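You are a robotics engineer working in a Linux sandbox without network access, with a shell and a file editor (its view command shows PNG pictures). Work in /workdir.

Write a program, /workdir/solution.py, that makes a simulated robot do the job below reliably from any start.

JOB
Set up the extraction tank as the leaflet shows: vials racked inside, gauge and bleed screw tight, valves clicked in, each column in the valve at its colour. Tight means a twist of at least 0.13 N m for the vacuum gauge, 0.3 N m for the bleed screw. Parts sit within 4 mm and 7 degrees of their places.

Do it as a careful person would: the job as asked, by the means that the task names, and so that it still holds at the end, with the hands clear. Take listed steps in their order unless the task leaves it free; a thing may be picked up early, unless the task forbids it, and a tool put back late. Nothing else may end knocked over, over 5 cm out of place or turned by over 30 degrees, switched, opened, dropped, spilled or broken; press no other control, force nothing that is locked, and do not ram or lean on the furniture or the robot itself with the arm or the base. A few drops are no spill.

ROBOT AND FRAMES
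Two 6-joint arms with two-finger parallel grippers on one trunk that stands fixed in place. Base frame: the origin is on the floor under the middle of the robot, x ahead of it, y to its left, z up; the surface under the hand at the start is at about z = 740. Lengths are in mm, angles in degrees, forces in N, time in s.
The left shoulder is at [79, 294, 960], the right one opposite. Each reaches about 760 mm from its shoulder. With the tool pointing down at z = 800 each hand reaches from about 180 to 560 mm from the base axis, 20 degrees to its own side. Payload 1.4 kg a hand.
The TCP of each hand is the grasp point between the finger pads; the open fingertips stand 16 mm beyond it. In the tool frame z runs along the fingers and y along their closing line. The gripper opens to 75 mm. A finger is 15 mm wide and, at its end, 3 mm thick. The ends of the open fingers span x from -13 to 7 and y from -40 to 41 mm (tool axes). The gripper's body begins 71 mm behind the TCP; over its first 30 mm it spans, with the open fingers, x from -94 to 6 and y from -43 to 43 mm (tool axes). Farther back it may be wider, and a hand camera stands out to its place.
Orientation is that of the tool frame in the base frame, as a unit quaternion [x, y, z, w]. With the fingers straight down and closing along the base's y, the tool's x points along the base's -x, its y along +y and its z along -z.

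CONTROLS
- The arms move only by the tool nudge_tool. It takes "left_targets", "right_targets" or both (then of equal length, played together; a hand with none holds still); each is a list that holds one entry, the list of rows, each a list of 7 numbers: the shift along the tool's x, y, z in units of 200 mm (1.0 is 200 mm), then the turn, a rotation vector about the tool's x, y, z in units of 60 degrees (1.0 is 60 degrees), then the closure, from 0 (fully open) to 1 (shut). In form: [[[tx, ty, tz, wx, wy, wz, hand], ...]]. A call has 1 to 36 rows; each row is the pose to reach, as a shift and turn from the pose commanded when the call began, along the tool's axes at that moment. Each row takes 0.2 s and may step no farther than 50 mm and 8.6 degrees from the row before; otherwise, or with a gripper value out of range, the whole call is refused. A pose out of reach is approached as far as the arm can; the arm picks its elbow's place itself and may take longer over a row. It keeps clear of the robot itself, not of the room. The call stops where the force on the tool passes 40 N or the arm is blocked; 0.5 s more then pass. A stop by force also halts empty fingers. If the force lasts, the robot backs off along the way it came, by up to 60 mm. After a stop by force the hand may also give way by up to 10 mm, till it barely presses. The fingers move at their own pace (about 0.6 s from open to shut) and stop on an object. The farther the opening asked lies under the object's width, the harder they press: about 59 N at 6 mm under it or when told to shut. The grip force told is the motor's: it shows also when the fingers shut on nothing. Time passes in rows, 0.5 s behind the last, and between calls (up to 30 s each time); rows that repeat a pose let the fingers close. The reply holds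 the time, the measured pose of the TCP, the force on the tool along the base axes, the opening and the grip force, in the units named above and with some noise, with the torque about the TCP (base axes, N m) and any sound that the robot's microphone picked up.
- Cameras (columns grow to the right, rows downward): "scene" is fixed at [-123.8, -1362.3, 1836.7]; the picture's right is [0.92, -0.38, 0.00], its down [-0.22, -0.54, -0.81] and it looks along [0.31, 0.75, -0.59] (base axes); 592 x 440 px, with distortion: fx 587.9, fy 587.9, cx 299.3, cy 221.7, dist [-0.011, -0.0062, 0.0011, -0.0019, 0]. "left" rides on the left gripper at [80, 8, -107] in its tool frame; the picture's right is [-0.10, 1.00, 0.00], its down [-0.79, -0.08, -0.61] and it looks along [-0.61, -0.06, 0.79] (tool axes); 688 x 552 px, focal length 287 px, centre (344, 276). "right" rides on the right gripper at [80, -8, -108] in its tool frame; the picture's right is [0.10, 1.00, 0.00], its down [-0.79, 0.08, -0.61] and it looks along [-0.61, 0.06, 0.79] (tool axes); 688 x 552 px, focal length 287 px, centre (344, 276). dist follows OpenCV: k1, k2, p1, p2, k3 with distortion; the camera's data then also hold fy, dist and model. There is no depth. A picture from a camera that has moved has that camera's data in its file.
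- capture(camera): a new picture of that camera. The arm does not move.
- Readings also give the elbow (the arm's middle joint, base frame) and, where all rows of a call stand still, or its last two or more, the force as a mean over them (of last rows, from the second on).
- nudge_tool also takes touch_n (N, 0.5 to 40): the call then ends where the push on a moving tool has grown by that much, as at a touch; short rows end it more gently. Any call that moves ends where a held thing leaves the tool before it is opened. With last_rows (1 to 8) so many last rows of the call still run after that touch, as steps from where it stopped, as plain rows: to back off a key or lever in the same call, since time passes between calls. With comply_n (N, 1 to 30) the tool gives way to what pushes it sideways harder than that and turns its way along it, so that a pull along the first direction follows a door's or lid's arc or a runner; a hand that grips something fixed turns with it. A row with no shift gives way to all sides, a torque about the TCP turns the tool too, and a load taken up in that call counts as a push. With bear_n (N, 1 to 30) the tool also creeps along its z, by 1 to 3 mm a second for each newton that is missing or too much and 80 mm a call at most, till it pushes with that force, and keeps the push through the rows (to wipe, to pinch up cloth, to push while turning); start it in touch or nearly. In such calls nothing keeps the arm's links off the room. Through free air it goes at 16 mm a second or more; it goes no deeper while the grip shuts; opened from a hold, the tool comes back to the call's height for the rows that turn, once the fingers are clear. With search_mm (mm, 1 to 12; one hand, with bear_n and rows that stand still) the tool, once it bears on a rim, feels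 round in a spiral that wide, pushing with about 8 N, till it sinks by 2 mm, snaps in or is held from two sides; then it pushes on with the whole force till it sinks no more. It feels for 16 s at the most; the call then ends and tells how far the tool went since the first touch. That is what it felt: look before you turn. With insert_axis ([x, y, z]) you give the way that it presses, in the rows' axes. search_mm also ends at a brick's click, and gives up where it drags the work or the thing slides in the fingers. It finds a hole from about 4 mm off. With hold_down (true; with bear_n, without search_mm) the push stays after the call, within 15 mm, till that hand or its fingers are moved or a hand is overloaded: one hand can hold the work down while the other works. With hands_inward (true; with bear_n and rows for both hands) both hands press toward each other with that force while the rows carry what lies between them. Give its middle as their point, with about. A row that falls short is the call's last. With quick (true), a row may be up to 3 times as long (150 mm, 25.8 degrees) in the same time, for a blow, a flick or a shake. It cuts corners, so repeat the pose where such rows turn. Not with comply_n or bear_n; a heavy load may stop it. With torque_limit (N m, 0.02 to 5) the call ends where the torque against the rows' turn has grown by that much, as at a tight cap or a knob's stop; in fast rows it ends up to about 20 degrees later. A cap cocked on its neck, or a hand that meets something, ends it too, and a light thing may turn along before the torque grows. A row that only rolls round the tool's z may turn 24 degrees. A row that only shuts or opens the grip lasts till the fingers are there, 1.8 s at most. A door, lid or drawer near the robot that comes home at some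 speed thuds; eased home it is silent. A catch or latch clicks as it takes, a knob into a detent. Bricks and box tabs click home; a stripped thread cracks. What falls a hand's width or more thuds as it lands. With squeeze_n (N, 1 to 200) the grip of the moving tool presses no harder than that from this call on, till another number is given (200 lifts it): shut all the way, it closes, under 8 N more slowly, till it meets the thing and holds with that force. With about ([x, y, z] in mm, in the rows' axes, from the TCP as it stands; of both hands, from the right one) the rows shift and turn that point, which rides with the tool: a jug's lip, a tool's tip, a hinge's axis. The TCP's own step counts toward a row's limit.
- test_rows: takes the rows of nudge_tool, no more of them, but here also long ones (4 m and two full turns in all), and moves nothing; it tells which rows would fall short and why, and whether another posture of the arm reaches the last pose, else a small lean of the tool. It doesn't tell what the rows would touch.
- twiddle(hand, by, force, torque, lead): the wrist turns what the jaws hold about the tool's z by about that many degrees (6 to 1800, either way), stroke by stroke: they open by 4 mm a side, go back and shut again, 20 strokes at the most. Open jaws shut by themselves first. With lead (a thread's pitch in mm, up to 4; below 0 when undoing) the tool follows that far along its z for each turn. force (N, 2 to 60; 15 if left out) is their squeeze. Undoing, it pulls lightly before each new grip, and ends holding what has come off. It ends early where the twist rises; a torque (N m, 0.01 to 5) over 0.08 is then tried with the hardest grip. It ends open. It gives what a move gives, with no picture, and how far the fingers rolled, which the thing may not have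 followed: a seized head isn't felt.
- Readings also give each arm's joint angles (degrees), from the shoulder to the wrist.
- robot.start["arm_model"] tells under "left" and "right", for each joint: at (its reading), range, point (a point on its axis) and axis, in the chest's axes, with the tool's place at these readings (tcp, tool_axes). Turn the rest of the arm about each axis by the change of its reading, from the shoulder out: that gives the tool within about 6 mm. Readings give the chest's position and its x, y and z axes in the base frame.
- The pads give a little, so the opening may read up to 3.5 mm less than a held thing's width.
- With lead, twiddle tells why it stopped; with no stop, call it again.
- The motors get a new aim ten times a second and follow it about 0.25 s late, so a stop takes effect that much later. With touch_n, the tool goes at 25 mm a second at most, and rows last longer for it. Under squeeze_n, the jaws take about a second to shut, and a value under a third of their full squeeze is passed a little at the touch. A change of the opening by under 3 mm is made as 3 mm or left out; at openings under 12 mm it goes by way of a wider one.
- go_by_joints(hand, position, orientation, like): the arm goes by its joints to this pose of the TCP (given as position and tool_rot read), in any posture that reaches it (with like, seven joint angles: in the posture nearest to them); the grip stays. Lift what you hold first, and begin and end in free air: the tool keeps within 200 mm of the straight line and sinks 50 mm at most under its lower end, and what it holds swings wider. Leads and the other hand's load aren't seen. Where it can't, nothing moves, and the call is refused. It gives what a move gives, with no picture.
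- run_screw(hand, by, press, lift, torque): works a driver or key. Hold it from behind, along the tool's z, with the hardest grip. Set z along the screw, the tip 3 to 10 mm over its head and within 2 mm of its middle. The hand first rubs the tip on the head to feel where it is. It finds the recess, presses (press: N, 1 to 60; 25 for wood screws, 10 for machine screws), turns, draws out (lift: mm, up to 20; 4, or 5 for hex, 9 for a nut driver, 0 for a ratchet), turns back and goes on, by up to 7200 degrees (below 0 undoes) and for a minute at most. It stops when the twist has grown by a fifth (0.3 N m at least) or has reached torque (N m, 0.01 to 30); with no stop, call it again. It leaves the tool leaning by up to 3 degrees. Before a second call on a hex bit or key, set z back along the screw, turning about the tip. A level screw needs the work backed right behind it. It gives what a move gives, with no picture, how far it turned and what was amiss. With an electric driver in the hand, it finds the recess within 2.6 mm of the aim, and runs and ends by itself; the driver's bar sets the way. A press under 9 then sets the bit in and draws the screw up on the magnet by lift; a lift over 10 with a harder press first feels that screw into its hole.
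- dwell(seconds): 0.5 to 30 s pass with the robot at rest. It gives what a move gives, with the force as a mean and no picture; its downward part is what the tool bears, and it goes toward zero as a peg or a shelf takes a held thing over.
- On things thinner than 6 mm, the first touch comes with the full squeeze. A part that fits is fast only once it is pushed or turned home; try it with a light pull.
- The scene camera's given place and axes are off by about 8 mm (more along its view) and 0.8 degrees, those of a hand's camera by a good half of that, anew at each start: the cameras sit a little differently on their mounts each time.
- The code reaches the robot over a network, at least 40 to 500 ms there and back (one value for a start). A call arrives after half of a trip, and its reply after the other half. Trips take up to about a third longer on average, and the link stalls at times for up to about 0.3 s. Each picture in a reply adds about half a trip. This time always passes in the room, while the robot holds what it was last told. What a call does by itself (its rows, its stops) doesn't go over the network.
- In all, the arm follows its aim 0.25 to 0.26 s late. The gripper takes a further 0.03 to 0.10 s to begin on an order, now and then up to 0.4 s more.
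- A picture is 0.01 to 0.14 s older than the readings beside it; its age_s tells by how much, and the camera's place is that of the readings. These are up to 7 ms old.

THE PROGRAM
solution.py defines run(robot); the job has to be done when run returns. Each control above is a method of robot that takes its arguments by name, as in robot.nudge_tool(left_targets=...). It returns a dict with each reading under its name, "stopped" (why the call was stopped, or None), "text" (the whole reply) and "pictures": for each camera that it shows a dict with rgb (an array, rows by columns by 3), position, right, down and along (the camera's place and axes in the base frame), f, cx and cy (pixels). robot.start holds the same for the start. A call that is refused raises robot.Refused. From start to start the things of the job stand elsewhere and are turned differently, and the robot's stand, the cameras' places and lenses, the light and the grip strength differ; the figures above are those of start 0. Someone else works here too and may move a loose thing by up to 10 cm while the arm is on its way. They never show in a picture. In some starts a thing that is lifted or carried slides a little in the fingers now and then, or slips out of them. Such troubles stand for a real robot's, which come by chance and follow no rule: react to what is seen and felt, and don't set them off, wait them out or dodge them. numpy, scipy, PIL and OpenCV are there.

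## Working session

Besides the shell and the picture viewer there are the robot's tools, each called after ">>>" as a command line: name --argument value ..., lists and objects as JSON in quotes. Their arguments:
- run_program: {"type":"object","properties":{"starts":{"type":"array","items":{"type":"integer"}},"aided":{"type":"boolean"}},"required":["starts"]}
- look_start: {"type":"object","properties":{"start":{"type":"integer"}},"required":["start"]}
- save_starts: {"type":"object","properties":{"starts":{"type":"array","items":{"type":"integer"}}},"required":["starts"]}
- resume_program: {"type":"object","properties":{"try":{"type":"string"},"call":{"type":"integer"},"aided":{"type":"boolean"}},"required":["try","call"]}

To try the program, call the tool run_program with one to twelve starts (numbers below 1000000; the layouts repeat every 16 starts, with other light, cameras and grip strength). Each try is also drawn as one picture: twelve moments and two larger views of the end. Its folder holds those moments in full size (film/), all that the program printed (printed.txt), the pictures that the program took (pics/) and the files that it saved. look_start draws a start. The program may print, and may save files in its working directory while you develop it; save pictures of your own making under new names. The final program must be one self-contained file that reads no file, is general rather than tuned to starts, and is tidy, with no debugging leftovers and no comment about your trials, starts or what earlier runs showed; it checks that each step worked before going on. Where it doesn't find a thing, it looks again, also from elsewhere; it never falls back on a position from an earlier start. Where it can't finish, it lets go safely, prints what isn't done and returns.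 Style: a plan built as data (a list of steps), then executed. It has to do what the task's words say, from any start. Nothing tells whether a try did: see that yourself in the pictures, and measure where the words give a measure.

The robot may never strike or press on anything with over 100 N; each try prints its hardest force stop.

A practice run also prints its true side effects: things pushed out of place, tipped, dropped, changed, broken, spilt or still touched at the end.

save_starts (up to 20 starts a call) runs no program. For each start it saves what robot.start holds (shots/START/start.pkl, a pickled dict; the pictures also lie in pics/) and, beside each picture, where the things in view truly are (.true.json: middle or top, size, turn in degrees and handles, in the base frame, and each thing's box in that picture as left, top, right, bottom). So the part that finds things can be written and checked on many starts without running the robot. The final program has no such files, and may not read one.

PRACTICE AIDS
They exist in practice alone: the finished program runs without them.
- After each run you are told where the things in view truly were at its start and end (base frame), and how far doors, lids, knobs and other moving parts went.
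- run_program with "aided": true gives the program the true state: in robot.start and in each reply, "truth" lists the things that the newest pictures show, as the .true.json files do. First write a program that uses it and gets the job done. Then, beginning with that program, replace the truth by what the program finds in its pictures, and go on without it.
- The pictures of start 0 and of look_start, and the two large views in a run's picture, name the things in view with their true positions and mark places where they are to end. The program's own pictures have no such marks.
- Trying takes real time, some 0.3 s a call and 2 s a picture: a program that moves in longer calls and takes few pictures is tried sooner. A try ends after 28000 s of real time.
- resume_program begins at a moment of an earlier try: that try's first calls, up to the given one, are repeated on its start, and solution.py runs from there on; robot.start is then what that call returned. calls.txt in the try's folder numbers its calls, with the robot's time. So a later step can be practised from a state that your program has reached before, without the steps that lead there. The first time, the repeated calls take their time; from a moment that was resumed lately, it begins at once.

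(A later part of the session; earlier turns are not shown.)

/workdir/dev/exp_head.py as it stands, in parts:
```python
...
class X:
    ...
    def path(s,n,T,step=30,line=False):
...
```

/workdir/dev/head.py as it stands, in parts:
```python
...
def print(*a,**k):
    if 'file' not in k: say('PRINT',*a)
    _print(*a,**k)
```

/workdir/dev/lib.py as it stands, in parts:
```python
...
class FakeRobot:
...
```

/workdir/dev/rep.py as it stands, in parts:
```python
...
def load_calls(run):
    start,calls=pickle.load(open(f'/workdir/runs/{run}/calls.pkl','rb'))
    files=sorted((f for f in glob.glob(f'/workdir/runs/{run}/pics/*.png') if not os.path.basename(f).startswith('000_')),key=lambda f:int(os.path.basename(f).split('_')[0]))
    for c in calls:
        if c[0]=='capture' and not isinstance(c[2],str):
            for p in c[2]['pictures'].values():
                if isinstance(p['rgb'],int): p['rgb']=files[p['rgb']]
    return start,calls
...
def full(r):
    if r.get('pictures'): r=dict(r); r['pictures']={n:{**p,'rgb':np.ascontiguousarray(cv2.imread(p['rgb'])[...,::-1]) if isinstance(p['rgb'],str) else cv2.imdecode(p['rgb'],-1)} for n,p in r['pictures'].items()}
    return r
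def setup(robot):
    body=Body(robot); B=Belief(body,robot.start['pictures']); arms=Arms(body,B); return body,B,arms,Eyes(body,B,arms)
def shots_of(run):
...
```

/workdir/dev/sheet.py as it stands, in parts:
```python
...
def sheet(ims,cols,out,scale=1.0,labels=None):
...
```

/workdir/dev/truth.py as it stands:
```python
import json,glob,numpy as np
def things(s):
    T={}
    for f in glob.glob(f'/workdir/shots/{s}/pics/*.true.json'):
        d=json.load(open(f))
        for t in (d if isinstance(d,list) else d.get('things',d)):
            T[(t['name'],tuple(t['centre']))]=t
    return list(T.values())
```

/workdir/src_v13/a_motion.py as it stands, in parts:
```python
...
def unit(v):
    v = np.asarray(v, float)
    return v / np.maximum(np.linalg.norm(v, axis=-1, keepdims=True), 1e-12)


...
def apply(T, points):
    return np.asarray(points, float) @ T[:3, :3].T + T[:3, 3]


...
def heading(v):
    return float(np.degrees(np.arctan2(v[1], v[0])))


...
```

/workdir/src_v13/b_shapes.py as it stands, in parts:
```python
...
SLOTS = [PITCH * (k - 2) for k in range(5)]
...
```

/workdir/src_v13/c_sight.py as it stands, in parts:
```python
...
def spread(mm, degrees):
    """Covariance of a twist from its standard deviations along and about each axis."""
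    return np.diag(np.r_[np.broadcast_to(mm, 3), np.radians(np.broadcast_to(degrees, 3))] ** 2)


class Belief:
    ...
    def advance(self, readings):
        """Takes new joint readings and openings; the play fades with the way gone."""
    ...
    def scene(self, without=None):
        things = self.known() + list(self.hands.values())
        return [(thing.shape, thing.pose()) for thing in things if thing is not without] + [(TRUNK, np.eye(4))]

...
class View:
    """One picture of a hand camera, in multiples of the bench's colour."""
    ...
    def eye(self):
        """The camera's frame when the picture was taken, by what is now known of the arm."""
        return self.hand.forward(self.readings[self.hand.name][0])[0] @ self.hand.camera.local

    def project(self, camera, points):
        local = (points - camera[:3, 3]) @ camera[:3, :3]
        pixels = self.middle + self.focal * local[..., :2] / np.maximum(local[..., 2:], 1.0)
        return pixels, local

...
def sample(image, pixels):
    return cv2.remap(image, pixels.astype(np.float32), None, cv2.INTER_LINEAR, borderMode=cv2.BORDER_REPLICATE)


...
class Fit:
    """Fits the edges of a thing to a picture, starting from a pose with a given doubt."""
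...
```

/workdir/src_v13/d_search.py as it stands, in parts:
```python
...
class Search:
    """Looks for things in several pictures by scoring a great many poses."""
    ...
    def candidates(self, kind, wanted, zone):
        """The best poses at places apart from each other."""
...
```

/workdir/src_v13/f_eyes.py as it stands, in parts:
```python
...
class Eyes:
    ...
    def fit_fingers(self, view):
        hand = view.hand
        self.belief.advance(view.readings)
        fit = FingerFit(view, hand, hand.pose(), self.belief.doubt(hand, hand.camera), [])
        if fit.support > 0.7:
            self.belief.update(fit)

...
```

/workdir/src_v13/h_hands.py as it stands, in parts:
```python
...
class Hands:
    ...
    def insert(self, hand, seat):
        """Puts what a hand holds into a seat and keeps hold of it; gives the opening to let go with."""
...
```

>>> run_program --starts '[16,17,18,19,20,21,22,24,25,26,30,31]' --aided true

```text
start 16: the program ran to its end; ended at 2372 s after 1015 calls; force stops 1, the hardest at 40 N; side effects: spe valve0 on the floor; picture: runs/013_start16/film.png
truly, at the start (base frame, mm): vacuum tank middle [592.0, -125.0, 788.0], turned -94.0 degrees; vial rack middle [350.0, -142.0, 775.0], turned -93.0 degrees; tank lid middle [470.0, -125.0, 758.0], turned -93.0 degrees; collection vial middle [338.0, -340.0, 778.0], turned -90.0 degrees; extraction column middle [411.0, 189.0, 775.0], turned -176.0 degrees; collection vial middle [386.0, -340.0, 778.0], turned -90.0 degrees; extraction column middle [299.0, 201.0, 775.0], turned 143.0 degrees; collection vial middle [434.0, -340.0, 778.0], turned -90.0 degrees; extraction column middle [609.0, 93.0, 775.0], turned -32.0 degrees; collection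 vial middle [482.0, -339.0, 778.0], turned -90.0 degrees; extraction column middle [407.0, 228.0, 775.0], turned 77.0 degrees; collection vial middle [530.0, -339.0, 778.0], turned -90.0 degrees; extraction column middle [392.0, 139.0, 781.0], turned -89.0 degrees; vacuum gauge middle [487.0, -488.0, 756.0], turned -168.0 degrees; bleed screw middle [508.0, -401.0, 753.0], turned 106.0 degrees; flow valve middle [279.0, -4.0, 747.0], turned 172.0 degrees
truly, at the end (base frame, mm): vacuum tank middle [412.0, -145.0, 788.0], turned -90.0 degrees; vial rack middle [412.0, -146.0, 791.0], turned -90.0 degrees; tank lid middle [412.0, -144.0, 848.0], turned -90.0 degrees; collection vial middle [412.0, -78.0, 793.0], turned 0.0 degrees; extraction column middle [411.0, 189.0, 775.0], turned -176.0 degrees; collection vial middle [412.0, -112.0, 793.0], turned 0.0 degrees; collection vial middle [412.0, -146.0, 793.0], turned -75.0 degrees; extraction column middle [609.0, 93.0, 775.0], turned -32.0 degrees; collection vial middle [412.0, -180.0, 793.0], turned -60.0 degrees; extraction column middle [407.0, 228.0, 775.0], turned 77.0 degrees; collection vial middle [411.0, -214.0, 793.0], turned -90.0 degrees; extraction column middle [392.0, 139.0, 781.0], turned -89.0 degrees; vacuum gauge middle [413.0, -32.0, 873.0], turned -102.0 degrees; bleed screw middle [411.0, -256.0, 870.0], turned 122.0 degrees; flow valve middle [412.0, -76.0, 862.0], turned -150.0 degrees; flow valve middle [411.0, -178.0, 862.0], turned 165.0 degrees
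Trying again, since the valve is nowhere to be seen.
Taking another valve, since the valve is nowhere to be seen.
Trouble with valve 5 clicked in: the valve is nowhere to be seen.
Trouble with valve 5 clicked in: the valve is nowhere to be seen.
Trouble with valve 5 clicked in: the valve is nowhere to be seen.
FAILED valve 5 clicked in
clock 2372 pics 283 cpu 448

start 17: the program ran to its end; ended at 2152 s after 1018 calls; force stops 5, the hardest at 42 N; side effects: spe valve3 is still touched; picture: runs/013_start17/film.png
truly, at the start (base frame, mm): vacuum tank middle [617.0, -206.0, 788.0], turned -91.0 degrees; vial rack middle [351.0, -259.0, 775.0], turned -91.0 degrees; tank lid middle [473.0, -241.0, 758.0], turned -91.0 degrees; collection vial middle [456.0, -425.0, 778.0], turned -89.0 degrees; extraction column middle [521.0, 105.0, 775.0], turned -29.0 degrees; collection vial middle [504.0, -424.0, 778.0], turned -89.0 degrees; extraction column middle [331.0, 112.0, 775.0], turned 133.0 degrees; collection vial middle [552.0, -423.0, 778.0], turned -89.0 degrees; extraction column middle [690.0, -13.0, 775.0], turned -163.0 degrees; collection vial middle [600.0, -422.0, 778.0], turned -89.0 degrees; extraction column middle [417.0, 42.0, 781.0], turned -90.0 degrees; collection vial middle [648.0, -421.0, 778.0], turned -89.0 degrees; extraction column middle [562.0, 112.0, 775.0], turned 23.0 degrees; vacuum gauge middle [397.0, -492.0, 756.0], turned -100.0 degrees; bleed screw middle [475.0, -519.0, 753.0], turned 163.0 degrees; flow valve middle [344.0, 1.0, 747.0], turned -170.0 degrees
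truly, at the end (base frame, mm): vacuum tank middle [410.0, -246.0, 788.0], turned -89.0 degrees; vial rack middle [409.0, -244.0, 791.0], turned -90.0 degrees; tank lid middle [409.0, -246.0, 848.0], turned -89.0 degrees; collection vial middle [409.0, -176.0, 793.0], turned 0.0 degrees; extraction column middle [521.0, 105.0, 775.0], turned -29.0 degrees; collection vial middle [409.0, -210.0, 793.0], turned -59.0 degrees; extraction column middle [331.0, 112.0, 775.0], turned 133.0 degrees; collection vial middle [409.0, -244.0, 793.0], turned -75.0 degrees; extraction column middle [690.0, -13.0, 775.0], turned -163.0 degrees; collection vial middle [409.0, -278.0, 793.0], turned -75.0 degrees; extraction column middle [417.0, 42.0, 781.0], turned -90.0 degrees; collection vial middle [409.0, -312.0, 793.0], turned -165.0 degrees; extraction column middle [562.0, 112.0, 775.0], turned 23.0 degrees; vacuum gauge middle [408.0, -134.0, 873.0], turned -40.0 degrees; bleed screw middle [410.0, -358.0, 870.0], turned 163.0 degrees; flow valve middle [409.0, -212.0, 862.0], turned -165.0 degrees
Trying again, since the fingers have missed the valve.
Trying again, since the fingers don't get round the valve.
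Trying again, since the fingers don't get round the valve.
Trying again, since the valve hasn't clicked in.
Trying again, since the valve hasn't clicked in.
Trying again, since the valve doesn't go into the lid.
Trying again, since the valve hasn't clicked in.
Trying again, since the valve hasn't clicked in.
Trying again, since the valve hasn't clicked in.
Trying again, since the valve hasn't clicked in.
Trying again, since the valve hasn't clicked in.
Trouble with valve 4 clicked in: the valve couldn't be brought to its place.
.take(self.robot.nudge_tool(**targets, **options))
                      ~~~~~~~~~~~~~~~~~~~~~^^^^^^^^^^^^^^^^^^^^^^
  File "solution.py", line 2663, in call
    if s.clock>min(LIMIT,T0[0]+STEP_LIMIT): raise Overtime()
                                            ^^^^^^^^^^^^^^^^
<run_path>.Overtime

clock 2152 pics 196 cpu 202

start 18: the program ran to its end; ended at 1841 s after 787 calls; force stops 2, the hardest at 42 N; side effects: none; picture: runs/013_start18/film.png
truly, at the start (base frame, mm): vacuum tank middle [488.0, -18.0, 788.0], turned -88.0 degrees; vial rack middle [250.0, -12.0, 775.0], turned -89.0 degrees; tank lid middle [344.0, -30.0, 758.0], turned -87.0 degrees; collection vial middle [231.0, -211.0, 778.0], turned -89.0 degrees; extraction column middle [511.0, 214.0, 775.0], turned 90.0 degrees; collection vial middle [279.0, -210.0, 778.0], turned -89.0 degrees; extraction column middle [234.0, 300.0, 775.0], turned 59.0 degrees; collection vial middle [327.0, -209.0, 778.0], turned -89.0 degrees; extraction column middle [401.0, 298.0, 775.0], turned 152.0 degrees; collection vial middle [375.0, -208.0, 778.0], turned -89.0 degrees; extraction column middle [273.0, 325.0, 775.0], turned 76.0 degrees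; collection vial middle [423.0, -207.0, 778.0], turned -89.0 degrees; extraction column middle [353.0, 310.0, 775.0], turned 51.0 degrees; vacuum gauge middle [397.0, -374.0, 756.0], turned 82.0 degrees; bleed screw middle [372.0, -267.0, 753.0], turned -30.0 degrees; flow valve middle [212.0, 197.0, 747.0], turned 12.0 degrees
truly, at the end (base frame, mm): vacuum tank middle [416.0, -18.0, 788.0], turned -90.0 degrees; vial rack middle [416.0, -18.0, 791.0], turned -90.0 degrees; tank lid middle [354.0, -361.0, 758.0], turned 163.0 degrees; collection vial middle [416.0, -86.0, 793.0], turned 7.0 degrees; extraction column middle [511.0, 214.0, 775.0], turned 90.0 degrees; collection vial middle [416.0, -52.0, 793.0], turned -89.0 degrees; extraction column middle [234.0, 300.0, 775.0], turned 59.0 degrees; collection vial middle [417.0, -18.0, 793.0], turned -90.0 degrees; extraction column middle [401.0, 298.0, 775.0], turned 152.0 degrees; collection vial middle [416.0, 16.0, 793.0], turned -45.0 degrees; extraction column middle [273.0, 325.0, 775.0], turned 76.0 degrees; collection vial middle [416.0, 50.0, 793.0], turned -45.0 degrees; extraction column middle [353.0, 310.0, 775.0], turned 51.0 degrees; vacuum gauge middle [461.0, -393.0, 784.0], turned -179.0 degrees; bleed screw middle [246.0, -329.0, 780.0], turned -106.0 degrees; flow valve middle [389.0, -369.0, 781.0], turned -170.0 degrees
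Trying again, since the valve doesn't go into the lid.
Trying again, since the fingers don't get round the valve.
Trouble with valve 2 clicked in: row 1 steps farther than a row can; nothing moved.
Trouble with valve 2 clicked in: the tank is nowhere to be seen.
Trouble with valve 2 clicked in: row 7 steps farther than a row can; nothing moved.
FAILED valve 2 clicked in
Trouble with clear: row 7 steps farther than a row can; nothing moved.
Trouble with clear: row 7 steps farther than a row can; nothing moved.
Trouble with clear: row 7 steps farther than a row can; nothing moved.
clock 1838 pics 181 cpu 210

start 19: the program ran to its end; ended at 2174 s after 952 calls; force stops 1, the hardest at 40 N; side effects: none; picture: runs/013_start19/film.png
truly, at the start (base frame, mm): vacuum tank middle [468.0, -20.0, 788.0], turned -96.0 degrees; vial rack middle [195.0, 7.0, 775.0], turned 85.0 degrees; tank lid middle [329.0, -40.0, 758.0], turned -95.0 degrees; collection vial middle [219.0, -212.0, 778.0], turned -90.0 degrees; extraction column middle [367.0, 216.0, 775.0], turned 127.0 degrees; collection vial middle [267.0, -212.0, 778.0], turned -90.0 degrees; extraction column middle [203.0, 214.0, 775.0], turned -82.0 degrees; collection vial middle [315.0, -212.0, 778.0], turned -90.0 degrees; extraction column middle [513.0, 242.0, 775.0], turned -102.0 degrees; collection vial middle [363.0, -212.0, 778.0], turned -90.0 degrees; extraction column middle [263.0, 258.0, 781.0], turned -91.0 degrees; collection vial middle [411.0, -212.0, 778.0], turned -90.0 degrees; extraction column middle [308.0, 322.0, 775.0], turned 23.0 degrees; vacuum gauge middle [330.0, -280.0, 756.0], turned 176.0 degrees; bleed screw middle [499.0, -201.0, 753.0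], turned -47.0 degrees; flow valve middle [219.0, 170.0, 762.0], turned -90.0 degrees
truly, at the end (base frame, mm): vacuum tank middle [408.0, -20.0, 788.0], turned -89.0 degrees; vial rack middle [409.0, -19.0, 791.0], turned 91.0 degrees; tank lid middle [408.0, -20.0, 848.0], turned -89.0 degrees; extraction column middle [408.0, 49.0, 903.0], turned -144.0 degrees; collection vial middle [409.0, 15.0, 793.0], turned -91.0 degrees; extraction column middle [408.0, 15.0, 903.0], turned 143.0 degrees; collection vial middle [409.0, -19.0, 793.0], turned -90.0 degrees; extraction column middle [408.0, -20.0, 903.0], turned -177.0 degrees; collection vial middle [410.0, -53.0, 793.0], turned -90.0 degrees; extraction column middle [409.0, -52.0, 903.0], turned -135.0 degrees; collection vial middle [410.0, -87.0, 793.0], turned -30.0 degrees; extraction column middle [411.0, -88.0, 903.0], turned -126.0 degrees; vacuum gauge middle [407.0, 92.0, 873.0], turned -94.0 degrees; bleed screw middle [410.0, -132.0, 870.0], turned -32.0 degrees; flow valve middle [409.0, -53.0, 862.0], turned 152.0 degrees; flow valve middle [410.0, -88.0, 862.0], turned 151.0 degrees
clock 2174 pics 198 cpu 294

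start 20: the program ran to its end; ended at 1172 s after 461 calls; force stops 0; side effects: spe vial3 broken; picture: runs/013_start20/film.png
truly, at the start (base frame, mm): vacuum tank middle [501.0, -217.0, 788.0], turned -92.0 degrees; vial rack middle [269.0, -230.0, 775.0], turned -79.0 degrees; tank lid middle [392.0, -220.0, 758.0], turned -90.0 degrees; collection vial middle [269.0, -412.0, 778.0], turned -90.0 degrees; extraction column middle [444.0, 127.0, 775.0], turned 11.0 degrees; collection vial middle [317.0, -412.0, 778.0], turned -90.0 degrees; extraction column middle [242.0, 107.0, 775.0], turned 107.0 degrees; collection vial middle [365.0, -412.0, 778.0], turned -90.0 degrees; extraction column middle [537.0, 115.0, 775.0], turned 146.0 degrees; collection vial middle [413.0, -412.0, 778.0], turned -90.0 degrees; extraction column middle [373.0, 126.0, 775.0], turned 168.0 degrees; collection vial middle [461.0, -412.0, 778.0], turned -90.0 degrees; extraction column middle [365.0, 42.0, 781.0], turned -90.0 degrees; vacuum gauge middle [422.0, -575.0, 756.0], turned -5.0 degrees; bleed screw middle [520.0, -521.0, 753.0], turned 134.0 degrees; flow valve middle [220.0, -25.0, 747.0], turned 43.0 degrees
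truly, at the end (base frame, mm): vacuum tank middle [414.0, -233.0, 788.0], turned -90.0 degrees; vial rack middle [416.0, -233.0, 791.0], turned -90.0 degrees; tank lid middle [309.0, -219.0, 758.0], turned -90.0 degrees; collection vial middle [415.0, -165.0, 793.0], turned -43.0 degrees; extraction column middle [444.0, 127.0, 775.0], turned 11.0 degrees; collection vial middle [416.0, -199.0, 793.0], turned -45.0 degrees; extraction column middle [242.0, 107.0, 775.0], turned 107.0 degrees; collection vial middle [416.0, -233.0, 793.0], turned -45.0 degrees; extraction column middle [537.0, 115.0, 775.0], turned 146.0 degrees; extraction column middle [373.0, 126.0, 775.0], turned 168.0 degrees; collection vial middle [416.0, -267.0, 793.0], turned -76.0 degrees; extraction column middle [365.0, 42.0, 781.0], turned -90.0 degrees; vacuum gauge middle [422.0, -575.0, 756.0], turned -5.0 degrees; bleed screw middle [520.0, -521.0, 753.0], turned 134.0 degrees; flow valve middle [408.0, 85.0, 747.0], turned -169.0 degrees; flow valve middle [365.0, -30.0, 762.0], turned -90.0 degrees
Trying again, since the vial has slipped out.
Taking another vial, since the vial is nowhere to be seen.
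Trouble with vial 5 in the rack: the vial is nowhere to be seen.
Trouble with vial 5 in the rack: the vial is nowhere to be seen.
Trouble with vial 5 in the rack: the vial is nowhere to be seen.
FAILED vial 5 in the rack
clock 1172 pics 157 cpu 281

start 21: the program ran to its end; ended at 251 s after 93 calls; force stops 0; side effects: spe rack on the floor; picture: runs/013_start21/film.png
truly, at the start (base frame, mm): vacuum tank middle [655.0, -172.0, 788.0], turned -91.0 degrees; vial rack middle [358.0, -193.0, 775.0], turned -87.0 degrees; tank lid middle [487.0, -180.0, 758.0], turned -94.0 degrees; collection vial middle [344.0, -358.0, 778.0], turned -101.0 degrees; extraction column middle [493.0, 150.0, 775.0], turned 148.0 degrees; collection vial middle [391.0, -368.0, 778.0], turned -101.0 degrees; extraction column middle [379.0, 85.0, 781.0], turned -91.0 degrees; collection vial middle [438.0, -377.0, 778.0], turned -101.0 degrees; extraction column middle [553.0, 132.0, 775.0], turned 76.0 degrees; collection vial middle [486.0, -386.0, 778.0], turned -101.0 degrees; extraction column middle [423.0, 164.0, 775.0], turned 9.0 degrees; collection vial middle [533.0, -395.0, 778.0], turned -101.0 degrees; extraction column middle [475.0, 82.0, 781.0], turned -91.0 degrees; vacuum gauge middle [467.0, -568.0, 756.0], turned -80.0 degrees; bleed screw middle [607.0, -506.0, 753.0], turned -117.0 degrees; flow valve middle [324.0, 54.0, 747.0], turned 7.0 degrees
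truly, at the end (base frame, mm): vacuum tank middle [655.0, -172.0, 788.0], turned -91.0 degrees; vial rack middle [530.0, -152.0, 20.0], turned -36.0 degrees; tank lid middle [487.0, -180.0, 758.0], turned -94.0 degrees; collection vial middle [344.0, -358.0, 778.0], turned -101.0 degrees; extraction column middle [493.0, 150.0, 775.0], turned 148.0 degrees; collection vial middle [391.0, -368.0, 778.0], turned -101.0 degrees; extraction column middle [379.0, 85.0, 781.0], turned -91.0 degrees; collection vial middle [438.0, -377.0, 778.0], turned -101.0 degrees; extraction column middle [553.0, 132.0, 775.0], turned 76.0 degrees; collection vial middle [486.0, -386.0, 778.0], turned -101.0 degrees; extraction column middle [423.0, 164.0, 775.0], turned 9.0 degrees; collection vial middle [533.0, -395.0, 778.0], turned -101.0 degrees; extraction column middle [475.0, 82.0, 781.0], turned -91.0 degrees; vacuum gauge middle [467.0, -568.0, 756.0], turned -80.0 degrees; bleed screw middle [607.0, -506.0, 753.0], turned -117.0 degrees; flow valve middle [324.0, 54.0, 747.0], turned 7.0 degrees
Trouble with drawing the tank within reach: row 8 steps farther than a row can; nothing moved.
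Trouble with drawing the tank within reach: row 8 steps farther than a row can; nothing moved.
Trouble with drawing the tank within reach: row 8 steps farther than a row can; nothing moved.
FAILED drawing the tank within reach
Trouble with clear: row 8 steps farther than a row can; nothing moved.
Trouble with clear: row 8 steps farther than a row can; nothing moved.
Trouble with clear: row 8 steps farther than a row can; nothing moved.
clock 237 pics 35 cpu 81

start 22: the program ran to its end; ended at 2209 s after 1044 calls; force stops 0; side effects: none; picture: runs/013_start22/film.png
truly, at the start (base frame, mm): vacuum tank middle [587.0, -130.0, 788.0], turned -96.0 degrees; vial rack middle [329.0, -152.0, 775.0], turned -86.0 degrees; tank lid middle [433.0, -144.0, 758.0], turned -95.0 degrees; collection vial middle [319.0, -312.0, 778.0], turned -90.0 degrees; extraction column middle [563.0, 183.0, 775.0], turned 27.0 degrees; collection vial middle [367.0, -312.0, 778.0], turned -90.0 degrees; extraction column middle [319.0, 142.0, 781.0], turned -90.0 degrees; collection vial middle [415.0, -312.0, 778.0], turned -90.0 degrees; extraction column middle [588.0, 234.0, 775.0], turned 41.0 degrees; collection vial middle [463.0, -312.0, 778.0], turned -90.0 degrees; extraction column middle [352.0, 192.0, 748.0], turned 18.0 degrees; collection vial middle [511.0, -312.0, 778.0], turned -90.0 degrees; extraction column middle [415.0, 142.0, 781.0], turned -90.0 degrees; vacuum gauge middle [470.0, -481.0, 756.0], turned -48.0 degrees; bleed screw middle [482.0, -401.0, 753.0], turned 59.0 degrees; flow valve middle [300.0, 24.0, 747.0], turned 85.0 degrees
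truly, at the end (base frame, mm): vacuum tank middle [415.0, -143.0, 788.0], turned -90.0 degrees; vial rack middle [416.0, -143.0, 791.0], turned -89.0 degrees; tank lid middle [416.0, -143.0, 848.0], turned -90.0 degrees; collection vial middle [417.0, -211.0, 793.0], turned -89.0 degrees; extraction column middle [416.0, -75.0, 903.0], turned -3.0 degrees; collection vial middle [416.0, -177.0, 793.0], turned -59.0 degrees; extraction column middle [416.0, -109.0, 903.0], turned -105.0 degrees; collection vial middle [416.0, -143.0, 793.0], turned -44.0 degrees; extraction column middle [417.0, -143.0, 904.0], turned -51.0 degrees; collection vial middle [415.0, -109.0, 793.0], turned -59.0 degrees; extraction column middle [416.0, -177.0, 903.0], turned -77.0 degrees; collection vial middle [415.0, -75.0, 793.0], turned -30.0 degrees; extraction column middle [417.0, -209.0, 903.0], turned 16.0 degrees; vacuum gauge middle [415.0, -31.0, 873.0], turned 19.0 degrees; bleed screw middle [417.0, -255.0, 870.0], turned 89.0 degrees; flow valve middle [416.0, -109.0, 862.0], turned -60.0 degrees
Trying again, since the rack doesn't go into the tank.
Trying again, since the valve hasn't clicked in.
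Trying again, since the fingers have missed the valve.
Trying again, since the fingers don't get round the blue column.
clock 2208 pics 208 cpu 229

start 24: the program ran to its end; ended at 2064 s after 1038 calls; force stops 4, the hardest at 42 N; side effects: spe lid is still touched; spe valve4 is still touched; picture: runs/013_start24/film.png
truly, at the start (base frame, mm): vacuum tank middle [543.0, -76.0, 788.0], turned -84.0 degrees; vial rack middle [256.0, -77.0, 775.0], turned -95.0 degrees; tank lid middle [390.0, -93.0, 758.0], turned -89.0 degrees; collection vial middle [269.0, -262.0, 778.0], turned -90.0 degrees; extraction column middle [456.0, 273.0, 775.0], turned -76.0 degrees; collection vial middle [317.0, -262.0, 778.0], turned -90.0 degrees; extraction column middle [280.0, 250.0, 775.0], turned 8.0 degrees; collection vial middle [365.0, -262.0, 778.0], turned -90.0 degrees; extraction column middle [461.0, 192.0, 781.0], turned -90.0 degrees; collection vial middle [413.0, -262.0, 778.0], turned -90.0 degrees; extraction column middle [384.0, 252.0, 775.0], turned -6.0 degrees; collection vial middle [461.0, -262.0, 778.0], turned -90.0 degrees; extraction column middle [365.0, 192.0, 781.0], turned -90.0 degrees; vacuum gauge middle [410.0, -377.0, 756.0], turned -54.0 degrees; bleed screw middle [390.0, -317.0, 753.0], turned 6.0 degrees; flow valve middle [269.0, 120.0, 762.0], turned -90.0 degrees
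truly, at the end (base frame, mm): vacuum tank middle [402.0, -89.0, 788.0], turned -90.0 degrees; vial rack middle [403.0, -88.0, 791.0], turned -90.0 degrees; tank lid middle [403.0, -89.0, 848.0], turned -90.0 degrees; collection vial middle [403.0, -156.0, 793.0], turned -15.0 degrees; extraction column middle [456.0, 273.0, 775.0], turned -76.0 degrees; collection vial middle [404.0, -122.0, 793.0], turned -90.0 degrees; extraction column middle [280.0, 250.0, 775.0], turned 8.0 degrees; collection vial middle [403.0, -88.0, 793.0], turned -75.0 degrees; extraction column middle [461.0, 192.0, 781.0], turned -90.0 degrees; collection vial middle [403.0, -54.0, 793.0], turned -59.0 degrees; extraction column middle [384.0, 252.0, 775.0], turned -6.0 degrees; collection vial middle [403.0, -20.0, 793.0], turned -30.0 degrees; extraction column middle [365.0, 192.0, 781.0], turned -90.0 degrees; vacuum gauge middle [403.0, 23.0, 873.0], turned 10.0 degrees; bleed screw middle [403.0, -201.0, 870.0], turned 21.0 degrees; flow valve middle [403.0, -21.0, 862.0], turned 167.0 degrees
Trying again, since the valve hasn't clicked in.
Trying again, since the valve hasn't clicked in.
Trying again, since the valve hasn't clicked in.
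Trying again, since the valve hasn't clicked in.
Trying again, since the valve hasn't clicked in.
Trying again, since the valve doesn't go into the lid.
Trying again, since the valve doesn't go into the lid.
.take(self.robot.nudge_tool(**targets, **options))
                      ~~~~~~~~~~~~~~~~~~~~~^^^^^^^^^^^^^^^^^^^^^^
  File "solution.py", line 2663, in call
    if s.clock>min(LIMIT,T0[0]+STEP_LIMIT): raise Overtime()
                                            ^^^^^^^^^^^^^^^^
<run_path>.Overtime

clock 2064 pics 205 cpu 218

start 25: the program ran to its end; ended at 57 s after 32 calls; force stops 0; side effects: none; picture: runs/013_start25/film.png
truly, at the start (base frame, mm): vacuum tank middle [601.0, -31.0, 788.0], turned 87.0 degrees; vial rack middle [315.0, -55.0, 775.0], turned -96.0 degrees; tank lid middle [443.0, -41.0, 758.0], turned -85.0 degrees; collection vial middle [325.0, -222.0, 778.0], turned -91.0 degrees; extraction column middle [596.0, 247.0, 775.0], turned 106.0 degrees; collection vial middle [373.0, -223.0, 778.0], turned -91.0 degrees; extraction column middle [284.0, 337.0, 775.0], turned 13.0 degrees; collection vial middle [421.0, -224.0, 778.0], turned -91.0 degrees; extraction column middle [558.0, 303.0, 775.0], turned -159.0 degrees; collection vial middle [469.0, -225.0, 778.0], turned -91.0 degrees; extraction column middle [357.0, 298.0, 775.0], turned -167.0 degrees; collection vial middle [517.0, -226.0, 778.0], turned -91.0 degrees; extraction column middle [415.0, 242.0, 781.0], turned -90.0 degrees; vacuum gauge middle [433.0, -341.0, 756.0], turned 176.0 degrees; bleed screw middle [552.0, -344.0, 753.0], turned 66.0 degrees; flow valve middle [277.0, 165.0, 747.0], turned -99.0 degrees
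truly, at the end (base frame, mm): vacuum tank middle [601.0, -31.0, 788.0], turned 87.0 degrees; vial rack middle [315.0, -55.0, 775.0], turned -96.0 degrees; tank lid middle [443.0, -41.0, 758.0], turned -85.0 degrees; collection vial middle [325.0, -222.0, 778.0], turned -91.0 degrees; extraction column middle [596.0, 247.0, 775.0], turned 106.0 degrees; collection vial middle [373.0, -223.0, 778.0], turned -91.0 degrees; extraction column middle [284.0, 337.0, 775.0], turned 13.0 degrees; collection vial middle [421.0, -224.0, 778.0], turned -91.0 degrees; extraction column middle [558.0, 303.0, 775.0], turned -159.0 degrees; collection vial middle [469.0, -225.0, 778.0], turned -91.0 degrees; extraction column middle [357.0, 298.0, 775.0], turned -167.0 degrees; collection vial middle [517.0, -226.0, 778.0], turned -91.0 degrees; extraction column middle [415.0, 242.0, 781.0], turned -90.0 degrees; vacuum gauge middle [433.0, -341.0, 756.0], turned 176.0 degrees; bleed screw middle [552.0, -344.0, 753.0], turned 66.0 degrees; flow valve middle [277.0, 165.0, 747.0], turned -99.0 degrees
Trouble with finding the parts: the lid is nowhere to be seen.
Trouble with finding the parts: the lid is nowhere to be seen.
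Trouble with finding the parts: the lid is nowhere to be seen.
FAILED finding the parts
clock 56 pics 15 cpu 7

start 26: the program ran to its end; ended at 48 s after 32 calls; force stops 0; side effects: none; picture: runs/013_start26/film.png
truly, at the start (base frame, mm): vacuum tank middle [608.0, -79.0, 788.0], turned -91.0 degrees; vial rack middle [313.0, -115.0, 775.0], turned -89.0 degrees; tank lid middle [482.0, -98.0, 758.0], turned -93.0 degrees; collection vial middle [449.0, -367.0, 778.0], turned -80.0 degrees; extraction column middle [519.0, 229.0, 781.0], turned -84.0 degrees; collection vial middle [496.0, -358.0, 778.0], turned -80.0 degrees; extraction column middle [371.0, 273.0, 748.0], turned -168.0 degrees; collection vial middle [543.0, -349.0, 778.0], turned -80.0 degrees; extraction column middle [634.0, 204.0, 775.0], turned 139.0 degrees; collection vial middle [591.0, -341.0, 778.0], turned -80.0 degrees; extraction column middle [320.0, 75.0, 775.0], turned 64.0 degrees; collection vial middle [638.0, -332.0, 778.0], turned -80.0 degrees; extraction column middle [467.0, 285.0, 748.0], turned 4.0 degrees; vacuum gauge middle [321.0, -337.0, 756.0], turned -78.0 degrees; bleed screw middle [507.0, -446.0, 753.0], turned 167.0 degrees; flow valve middle [306.0, 218.0, 747.0], turned 152.0 degrees
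truly, at the end (base frame, mm): vacuum tank middle [608.0, -79.0, 788.0], turned -91.0 degrees; vial rack middle [313.0, -115.0, 775.0], turned -89.0 degrees; tank lid middle [482.0, -98.0, 758.0], turned -93.0 degrees; collection vial middle [449.0, -367.0, 778.0], turned -80.0 degrees; extraction column middle [519.0, 229.0, 781.0], turned -84.0 degrees; collection vial middle [496.0, -358.0, 778.0], turned -80.0 degrees; extraction column middle [371.0, 273.0, 748.0], turned -168.0 degrees; collection vial middle [543.0, -349.0, 778.0], turned -80.0 degrees; extraction column middle [634.0, 204.0, 775.0], turned 139.0 degrees; collection vial middle [591.0, -341.0, 778.0], turned -80.0 degrees; extraction column middle [320.0, 75.0, 775.0], turned 64.0 degrees; collection vial middle [638.0, -332.0, 778.0], turned -80.0 degrees; extraction column middle [467.0, 285.0, 748.0], turned 4.0 degrees; vacuum gauge middle [321.0, -337.0, 756.0], turned -78.0 degrees; bleed screw middle [507.0, -446.0, 753.0], turned 167.0 degrees; flow valve middle [306.0, 218.0, 747.0], turned 152.0 degrees
Trouble with finding the parts: the lid is nowhere to be seen.
Trouble with finding the parts: the lid is nowhere to be seen.
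Trouble with finding the parts: the lid is nowhere to be seen.
FAILED finding the parts
clock 48 pics 15 cpu 7

start 30: the program ran to its end; ended at 62 s after 32 calls; force stops 0; side effects: none; picture: runs/013_start30/film.png
truly, at the start (base frame, mm): vacuum tank middle [650.0, -167.0, 788.0], turned -95.0 degrees; vial rack middle [396.0, -181.0, 775.0], turned -95.0 degrees; tank lid middle [492.0, -170.0, 758.0], turned -90.0 degrees; collection vial middle [343.0, -364.0, 778.0], turned -91.0 degrees; extraction column middle [525.0, 116.0, 775.0], turned -67.0 degrees; collection vial middle [391.0, -365.0, 778.0], turned -91.0 degrees; extraction column middle [369.0, 171.0, 775.0], turned 118.0 degrees; collection vial middle [439.0, -366.0, 778.0], turned -91.0 degrees; extraction column middle [597.0, 144.0, 775.0], turned -114.0 degrees; collection vial middle [487.0, -368.0, 778.0], turned -91.0 degrees; extraction column middle [473.0, 162.0, 775.0], turned 57.0 degrees; collection vial middle [535.0, -369.0, 778.0], turned -91.0 degrees; extraction column middle [465.0, 92.0, 781.0], turned -90.0 degrees; vacuum gauge middle [416.0, -476.0, 756.0], turned 10.0 degrees; bleed screw middle [502.0, -452.0, 753.0], turned -169.0 degrees; flow valve middle [345.0, 39.0, 747.0], turned 85.0 degrees
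truly, at the end (base frame, mm): vacuum tank middle [650.0, -167.0, 788.0], turned -95.0 degrees; vial rack middle [396.0, -181.0, 775.0], turned -95.0 degrees; tank lid middle [492.0, -170.0, 758.0], turned -90.0 degrees; collection vial middle [343.0, -364.0, 778.0], turned -91.0 degrees; extraction column middle [525.0, 116.0, 775.0], turned -67.0 degrees; collection vial middle [391.0, -365.0, 778.0], turned -91.0 degrees; extraction column middle [369.0, 171.0, 775.0], turned 118.0 degrees; collection vial middle [439.0, -366.0, 778.0], turned -91.0 degrees; extraction column middle [597.0, 144.0, 775.0], turned -114.0 degrees; collection vial middle [487.0, -368.0, 778.0], turned -91.0 degrees; extraction column middle [473.0, 162.0, 775.0], turned 57.0 degrees; collection vial middle [535.0, -369.0, 778.0], turned -91.0 degrees; extraction column middle [465.0, 92.0, 781.0], turned -90.0 degrees; vacuum gauge middle [416.0, -476.0, 756.0], turned 10.0 degrees; bleed screw middle [502.0, -452.0, 753.0], turned -169.0 degrees; flow valve middle [345.0, 39.0, 747.0], turned 85.0 degrees
Trouble with finding the parts: the lid is nowhere to be seen.
Trouble with finding the parts: the lid is nowhere to be seen.
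Trouble with finding the parts: the lid is nowhere to be seen.
FAILED finding the parts
clock 62 pics 15 cpu 7

start 31: the program ran to its end; ended at 767 s after 280 calls; force stops 0; side effects: spe rack on the floor; spe lid on the floor; picture: runs/013_start31/film.png
truly, at the start (base frame, mm): vacuum tank middle [617.0, -74.0, 788.0], turned -92.0 degrees; vial rack middle [357.0, -67.0, 775.0], turned -90.0 degrees; tank lid middle [494.0, -91.0, 758.0], turned 96.0 degrees; collection vial middle [362.0, -283.0, 778.0], turned -84.0 degrees; extraction column middle [622.0, 235.0, 775.0], turned -155.0 degrees; collection vial middle [409.0, -278.0, 778.0], turned -84.0 degrees; extraction column middle [356.0, 255.0, 775.0], turned -30.0 degrees; collection vial middle [457.0, -273.0, 778.0], turned -84.0 degrees; extraction column middle [530.0, 145.0, 760.0], turned -21.0 degrees; collection vial middle [505.0, -268.0, 778.0], turned -84.0 degrees; extraction column middle [541.0, 248.0, 775.0], turned -79.0 degrees; collection vial middle [553.0, -263.0, 778.0], turned -84.0 degrees; extraction column middle [465.0, 192.0, 781.0], turned -90.0 degrees; vacuum gauge middle [354.0, -352.0, 756.0], turned -74.0 degrees; bleed screw middle [461.0, -398.0, 753.0], turned -82.0 degrees; flow valve middle [385.0, 153.0, 747.0], turned 147.0 degrees
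truly, at the end (base frame, mm): vacuum tank middle [617.0, -74.0, 788.0], turned -92.0 degrees; tank lid middle [334.0, -78.0, 18.0], turned 105.0 degrees; collection vial middle [362.0, -283.0, 778.0], turned -84.0 degrees; extraction column middle [622.0, 235.0, 775.0], turned -155.0 degrees; collection vial middle [409.0, -278.0, 778.0], turned -84.0 degrees; collection vial middle [457.0, -273.0, 778.0], turned -84.0 degrees; extraction column middle [530.0, 145.0, 760.0], turned -21.0 degrees; collection vial middle [505.0, -268.0, 778.0], turned -84.0 degrees; extraction column middle [541.0, 248.0, 775.0], turned -79.0 degrees; collection vial middle [553.0, -263.0, 778.0], turned -84.0 degrees; extraction column middle [465.0, 192.0, 781.0], turned -90.0 degrees; vacuum gauge middle [354.0, -352.0, 756.0], turned -74.0 degrees; bleed screw middle [461.0, -398.0, 753.0], turned -82.0 degrees; flow valve middle [385.0, 153.0, 747.0], turned 147.0 degrees; flow valve middle [472.0, 89.0, 747.0], turned 152.0 degrees; flow valve middle [465.0, 120.0, 762.0], turned -90.0 degrees
Trying again, since the rack is nowhere to be seen.
Trouble with drawing the tank within reach: the rack is nowhere to be seen.
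Trying again, since the lid is nowhere to be seen.
.body.robot.capture(camera=hand.name)["pictures"][hand.name]
              ~~~~~~~~~~~~~~~~~~~~~~~^^^^^^^^^^^^^^^^^^
  File "solution.py", line 2663, in call
    if s.clock>min(LIMIT,T0[0]+STEP_LIMIT): raise Overtime()
                                            ^^^^^^^^^^^^^^^^
<run_path>.Overtime

clock 767 pics 120 cpu 226
```

```bash
cd /workdir
export OPENBLAS_NUM_THREADS=1; python - <<'E'
import sys; sys.path.insert(0,'/workdir/dev')
from rep import *
ims=[]
for s in (25,26,30,19):
    st,calls=load_calls(f'013_start{s}')
    caps=[full(c[2]) for c in calls if c[0]=='capture'][:3]
    for r in caps:
        p=list(r['pictures'].values())[0]; ims.append(cv2.resize(p['rgb'][::-1,::-1,::-1],None,fx=.62,fy=.62))
sheet(ims,3,'v/a.png')
E
```

```text
(no output)
```

View /workdir/v/a.png

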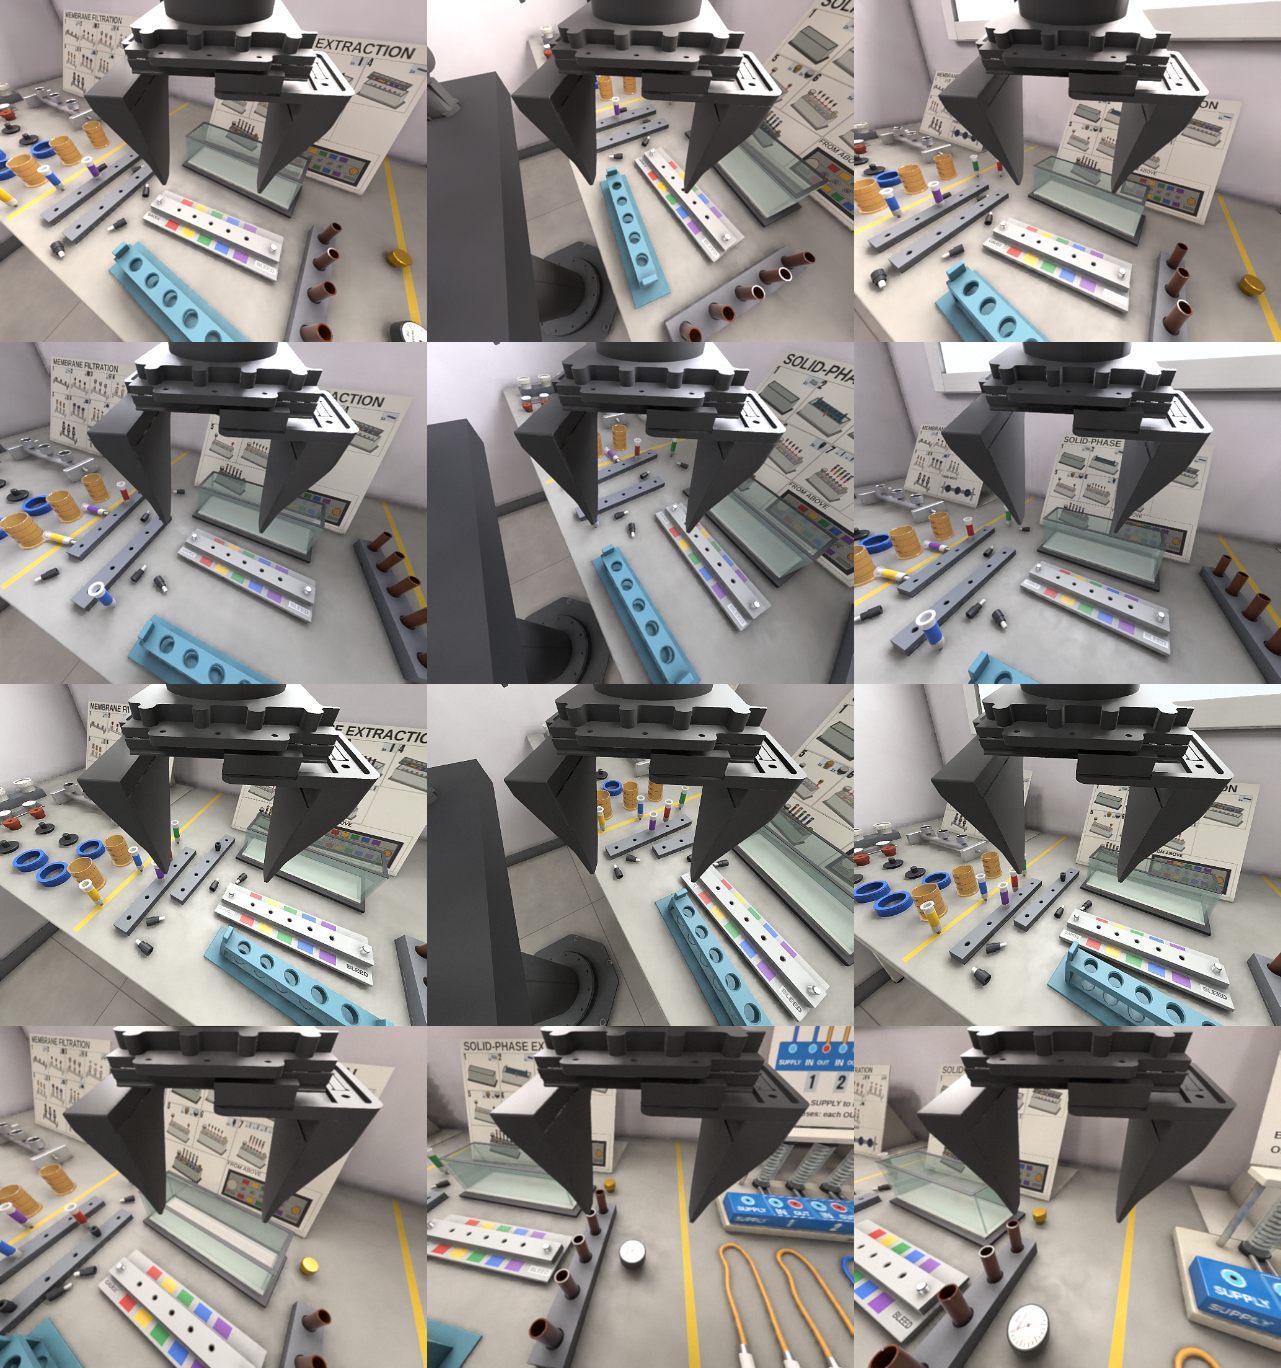

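```bash
cd /workdir && export OPENBLAS_NUM_THREADS=1; sed -n 30,60p dev/rep.py; cat > dev/t_reg.py <<'E'
from rep import *
for run in sys.argv[1:]:
    start,shots=shots_of(run); body,B,arms,eyes=setup(FakeRobot(start)); lid=eyes.parts['lid'][0]; print(run,'f',shots[0][1]['f'])
    for name,p,rd in shots[:int(os.environ.get('N',3))]:
        h=B.hands[name]; view=View(B,h,p,rd); eyes.fit_fingers(view)
        found=Search(B,[view]).candidates('lid',2,within_reach); B.advance(view.readings)
        for score,T,_ in found[:1]:
            along=np.r_[unit(T[:3,3]-view.eye()[:3,3]),0,0,0]
            fit=Fit(view,lid,T,spread(3,3.5)+15**2*np.outer(along,along),B.scene(lid))
            cols=[sample(view.image,view.project(view.eye(),apply(fit.T,[[x,y,12] for y in(-28,28)]))[0][None])[0] for x in SLOTS]
            print('  ',name,h.grey,'score %.2f sup %.2f'%(score,fit.support),T[:3,3],heading(T[:3,0]).__round__(),*[c[np.argmax(c.std(1))] for c in cols])
E
python dev/t_reg.py 013_start25 013_start26 013_start30 013_start19 013_start22 013_start16
```

```text
def shots_of(run):
    "(hand, picture, readings) of every capture"
    R=Replay(run); body=Body(R); out=[]
    for c in R.calls:
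        n,k,r=c[:3]
        if isinstance(r,str) or n=='test_rows': continue
        if n=='capture': out.append((k['camera'],full(r)['pictures'][k['camera']],c[3] if len(c)>3 else body.readings()))
        else: body.take(r)
    return R.start,out
def offline_survey(run):
    start,S=shots_of(run); body,B,arms,eyes=setup(FakeRobot(start)); V=[]; left=list(S)
    def views_of(hand,looks,origin=(0,0)):
        for _ in looks:
            if not left or left[0][0]!=hand.name: return
            n,p,r=left.pop(0); V.append(View(B,hand,p,r)); V[-1].grey=hand.grey; yield V[-1]
    eyes.views_of=views_of; eyes.survey(); return B,eyes,V
def wire(view,B,things,s=2,gain=150):
    B.advance(view.readings); eye=view.hand.camera.pose()
    im=np.ascontiguousarray(cv2.resize(np.clip(view.image*gain,0,255).astype(np.uint8)[...,::-1],None,fx=s,fy=s,interpolation=cv2.INTER_CUBIC))
    for t in things:
        T=t.pose(); pts=t.shape.edges(apply(inverse(T),eye[:3,3]),3)[0]; px,l=view.project(eye,apply(T,pts))
        for p in px[(l[:,2]>30)&view.inside(px)]: cv2.circle(im,tuple(np.round(((p+.5)*s-.5)*16).astype(int)),10,(0,255,0),-1,cv2.LINE_AA,4)
    return np.ascontiguousarray(im[::-1,::-1])
def compare(B,s):
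    TT=truth_things(s%16); C=np.array([t['centre'] for t in TT]); lid=B.things[2]
    W=[T for k,T in true_things(s) if k=='lid'][0]@inverse(lid.pose()); o=[]
    for t in B.things[2:]:
        if t.lost: o.append(t.kind[:3]+':LOST'); continue
        c=apply(W,t.middle()); d=np.linalg.norm(C-c,axis=1).min()
        if d>4 and t.kind not in('strip','tray'): o.append('%s:%.1f'%(t.kind[:3],d) if d<15 else '%s(%d,%d,%d)'%(t.kind[:3],*c))
    return ' '.join(o)
013_start25 f 287.0
   right [163.08 152.1  144.68] score 0.14 sup 0.92 [450.95 -29.76 740.  ] -86 [1.55 0.7  0.68] [1.56 1.53 0.68] [0.73 1.29 0.89] [0.76 1.05 1.74] [1.14 0.89 1.49]
   right [154.88 145.37 138.71] score 0.17 sup 0.93 [449.44 -36.68 740.  ] -87 [1.54 0.67 0.65] [1.65 1.54 0.64] [0.71 1.26 0.87] [0.75 1.05 1.77] [1.16 0.9  1.5 ]
   right [160.34 150.71 144.28] score 0.09 sup 0.95 [454.39 -28.89 740.  ] -87 [1.59 0.85 0.84] [1.59 1.64 0.89] [0.9  1.4  1.05] [0.96 1.2  1.77] [1.29 1.08 1.6 ]
013_start26 f 287.0
   right [180.32 179.54 180.52] score 0.14 sup 0.91 [478.   -87.94 740.  ] -91 [1.16 0.63 0.65] [1.33 1.14 0.64] [0.66 0.98 0.76] [0.64 0.81 1.24] [0.85 0.67 1.04]
   right [167.03 166.48 167.87] score 0.15 sup 0.89 [473.79 -82.46 740.  ] -92 [1.2  0.62 0.63] [1.4  1.19 0.65] [0.66 1.   0.77] [0.66 0.83 1.27] [0.9  0.72 1.11]
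   right [188.94 188.14 188.96] score 0.15 sup 0.91 [479.11 -93.11 740.  ] -90 [1.13 0.69 0.71] [1.25 1.08 0.67] [0.69 0.96 0.78] [0.69 0.82 1.21] [0.85 0.71 1.03]
013_start30 f 287.0
   right [218.82 217.12 205.78] score 0.16 sup 0.96 [ 494.34 -166.25  740.  ] -90 [1.16 0.72 0.73] [1.17 1.16 0.77] [0.68 1.01 0.78] [0.63 0.81 1.24] [0.83 0.61 1.07]
   right [201.38 199.9  190.37] score 0.16 sup 0.95 [ 491.06 -164.01  740.  ] -89 [1.15 0.68 0.69] [1.24 1.16 0.74] [0.7  1.02 0.79] [0.68 0.85 1.29] [0.9  0.71 1.13]
   right [216.72 214.95 204.23] score 0.21 sup 0.97 [ 496.13 -169.05  740.  ] -89 [1.14 0.67 0.68] [1.18 1.15 0.73] [0.66 0.99 0.76] [0.64 0.8  1.24] [0.84 0.65 1.07]
013_start19 f 287.0
   right [188.04 180.44 169.25] score 0.32 sup 0.98 [327.78 -30.15 740.  ] -96 [1.19 0.49 0.48] [1.35 1.17 0.48] [0.48 0.92 0.6 ] [0.56 0.81 1.4 ] [0.9  0.63 1.18]
   right [179.68 171.9  161.25] score 0.20 sup 0.90 [340.46 -37.48 740.  ] -95 [1.26 0.53 0.52] [1.41 1.28 0.61] [0.61 1.07 0.74] [0.65 0.88 1.45] [1.   0.78 1.28]
   right [194.92 187.16 175.8 ] score 0.31 sup 0.91 [328.92 -38.36 740.  ] -96 [1.25 0.51 0.5 ] [1.31 1.24 0.58] [0.45 0.94 0.59] [0.46 0.75 1.36] [0.85 0.57 1.14]
013_start22 f 287.0
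   right [146.61 136.9  128.11] score 0.39 sup 0.89 [ 445.82 -131.52  740.  ] -98 [1.28 0.46 0.44] [1.56 1.28 0.39] [0.46 1.04 0.63] [0.41 0.74 1.44] [0.82 0.51 1.13]
   right [161.45 150.48 137.01] score 0.05 sup 0.94 [ 457.89 -164.01  740.  ] -96 [1.26 0.71 0.71] [1.45 1.27 0.75] [0.86 1.14 0.93] [0.9  1.02 1.48] [1.09 0.95 1.3 ]
   right [123.77 116.63 107.98] score 0.35 sup 0.91 [ 453.97 -156.36  740.  ] -94 [1.4  0.57 0.55] [1.66 1.36 0.44] [0.51 1.21 0.69] [0.48 0.87 1.72] [1.   0.6  1.38]
013_start16 f 287.0
   right [167.97 161.66 153.09] score 0.40 sup 0.90 [ 464.37 -113.11  740.  ] -96 [1.29 0.53 0.52] [1.49 1.27 0.47] [0.48 1.03 0.64] [0.47 0.77 1.45] [0.83 0.55 1.13]
   right [158.38 152.26 144.51] score 0.39 sup 0.92 [ 490.78 -113.16  740.  ] -96 [1.15 0.44 0.42] [1.33 1.12 0.37] [0.44 0.93 0.58] [0.44 0.72 1.33] [0.8  0.54 1.08]
   right [146.68 141.72 135.02] score 0.37 sup 0.92 [ 482.05 -109.02  740.  ] -92 [1.13 0.43 0.42] [1.31 1.07 0.35] [0.47 1.02 0.62] [0.43 0.74 1.42] [0.84 0.52 1.14]
```

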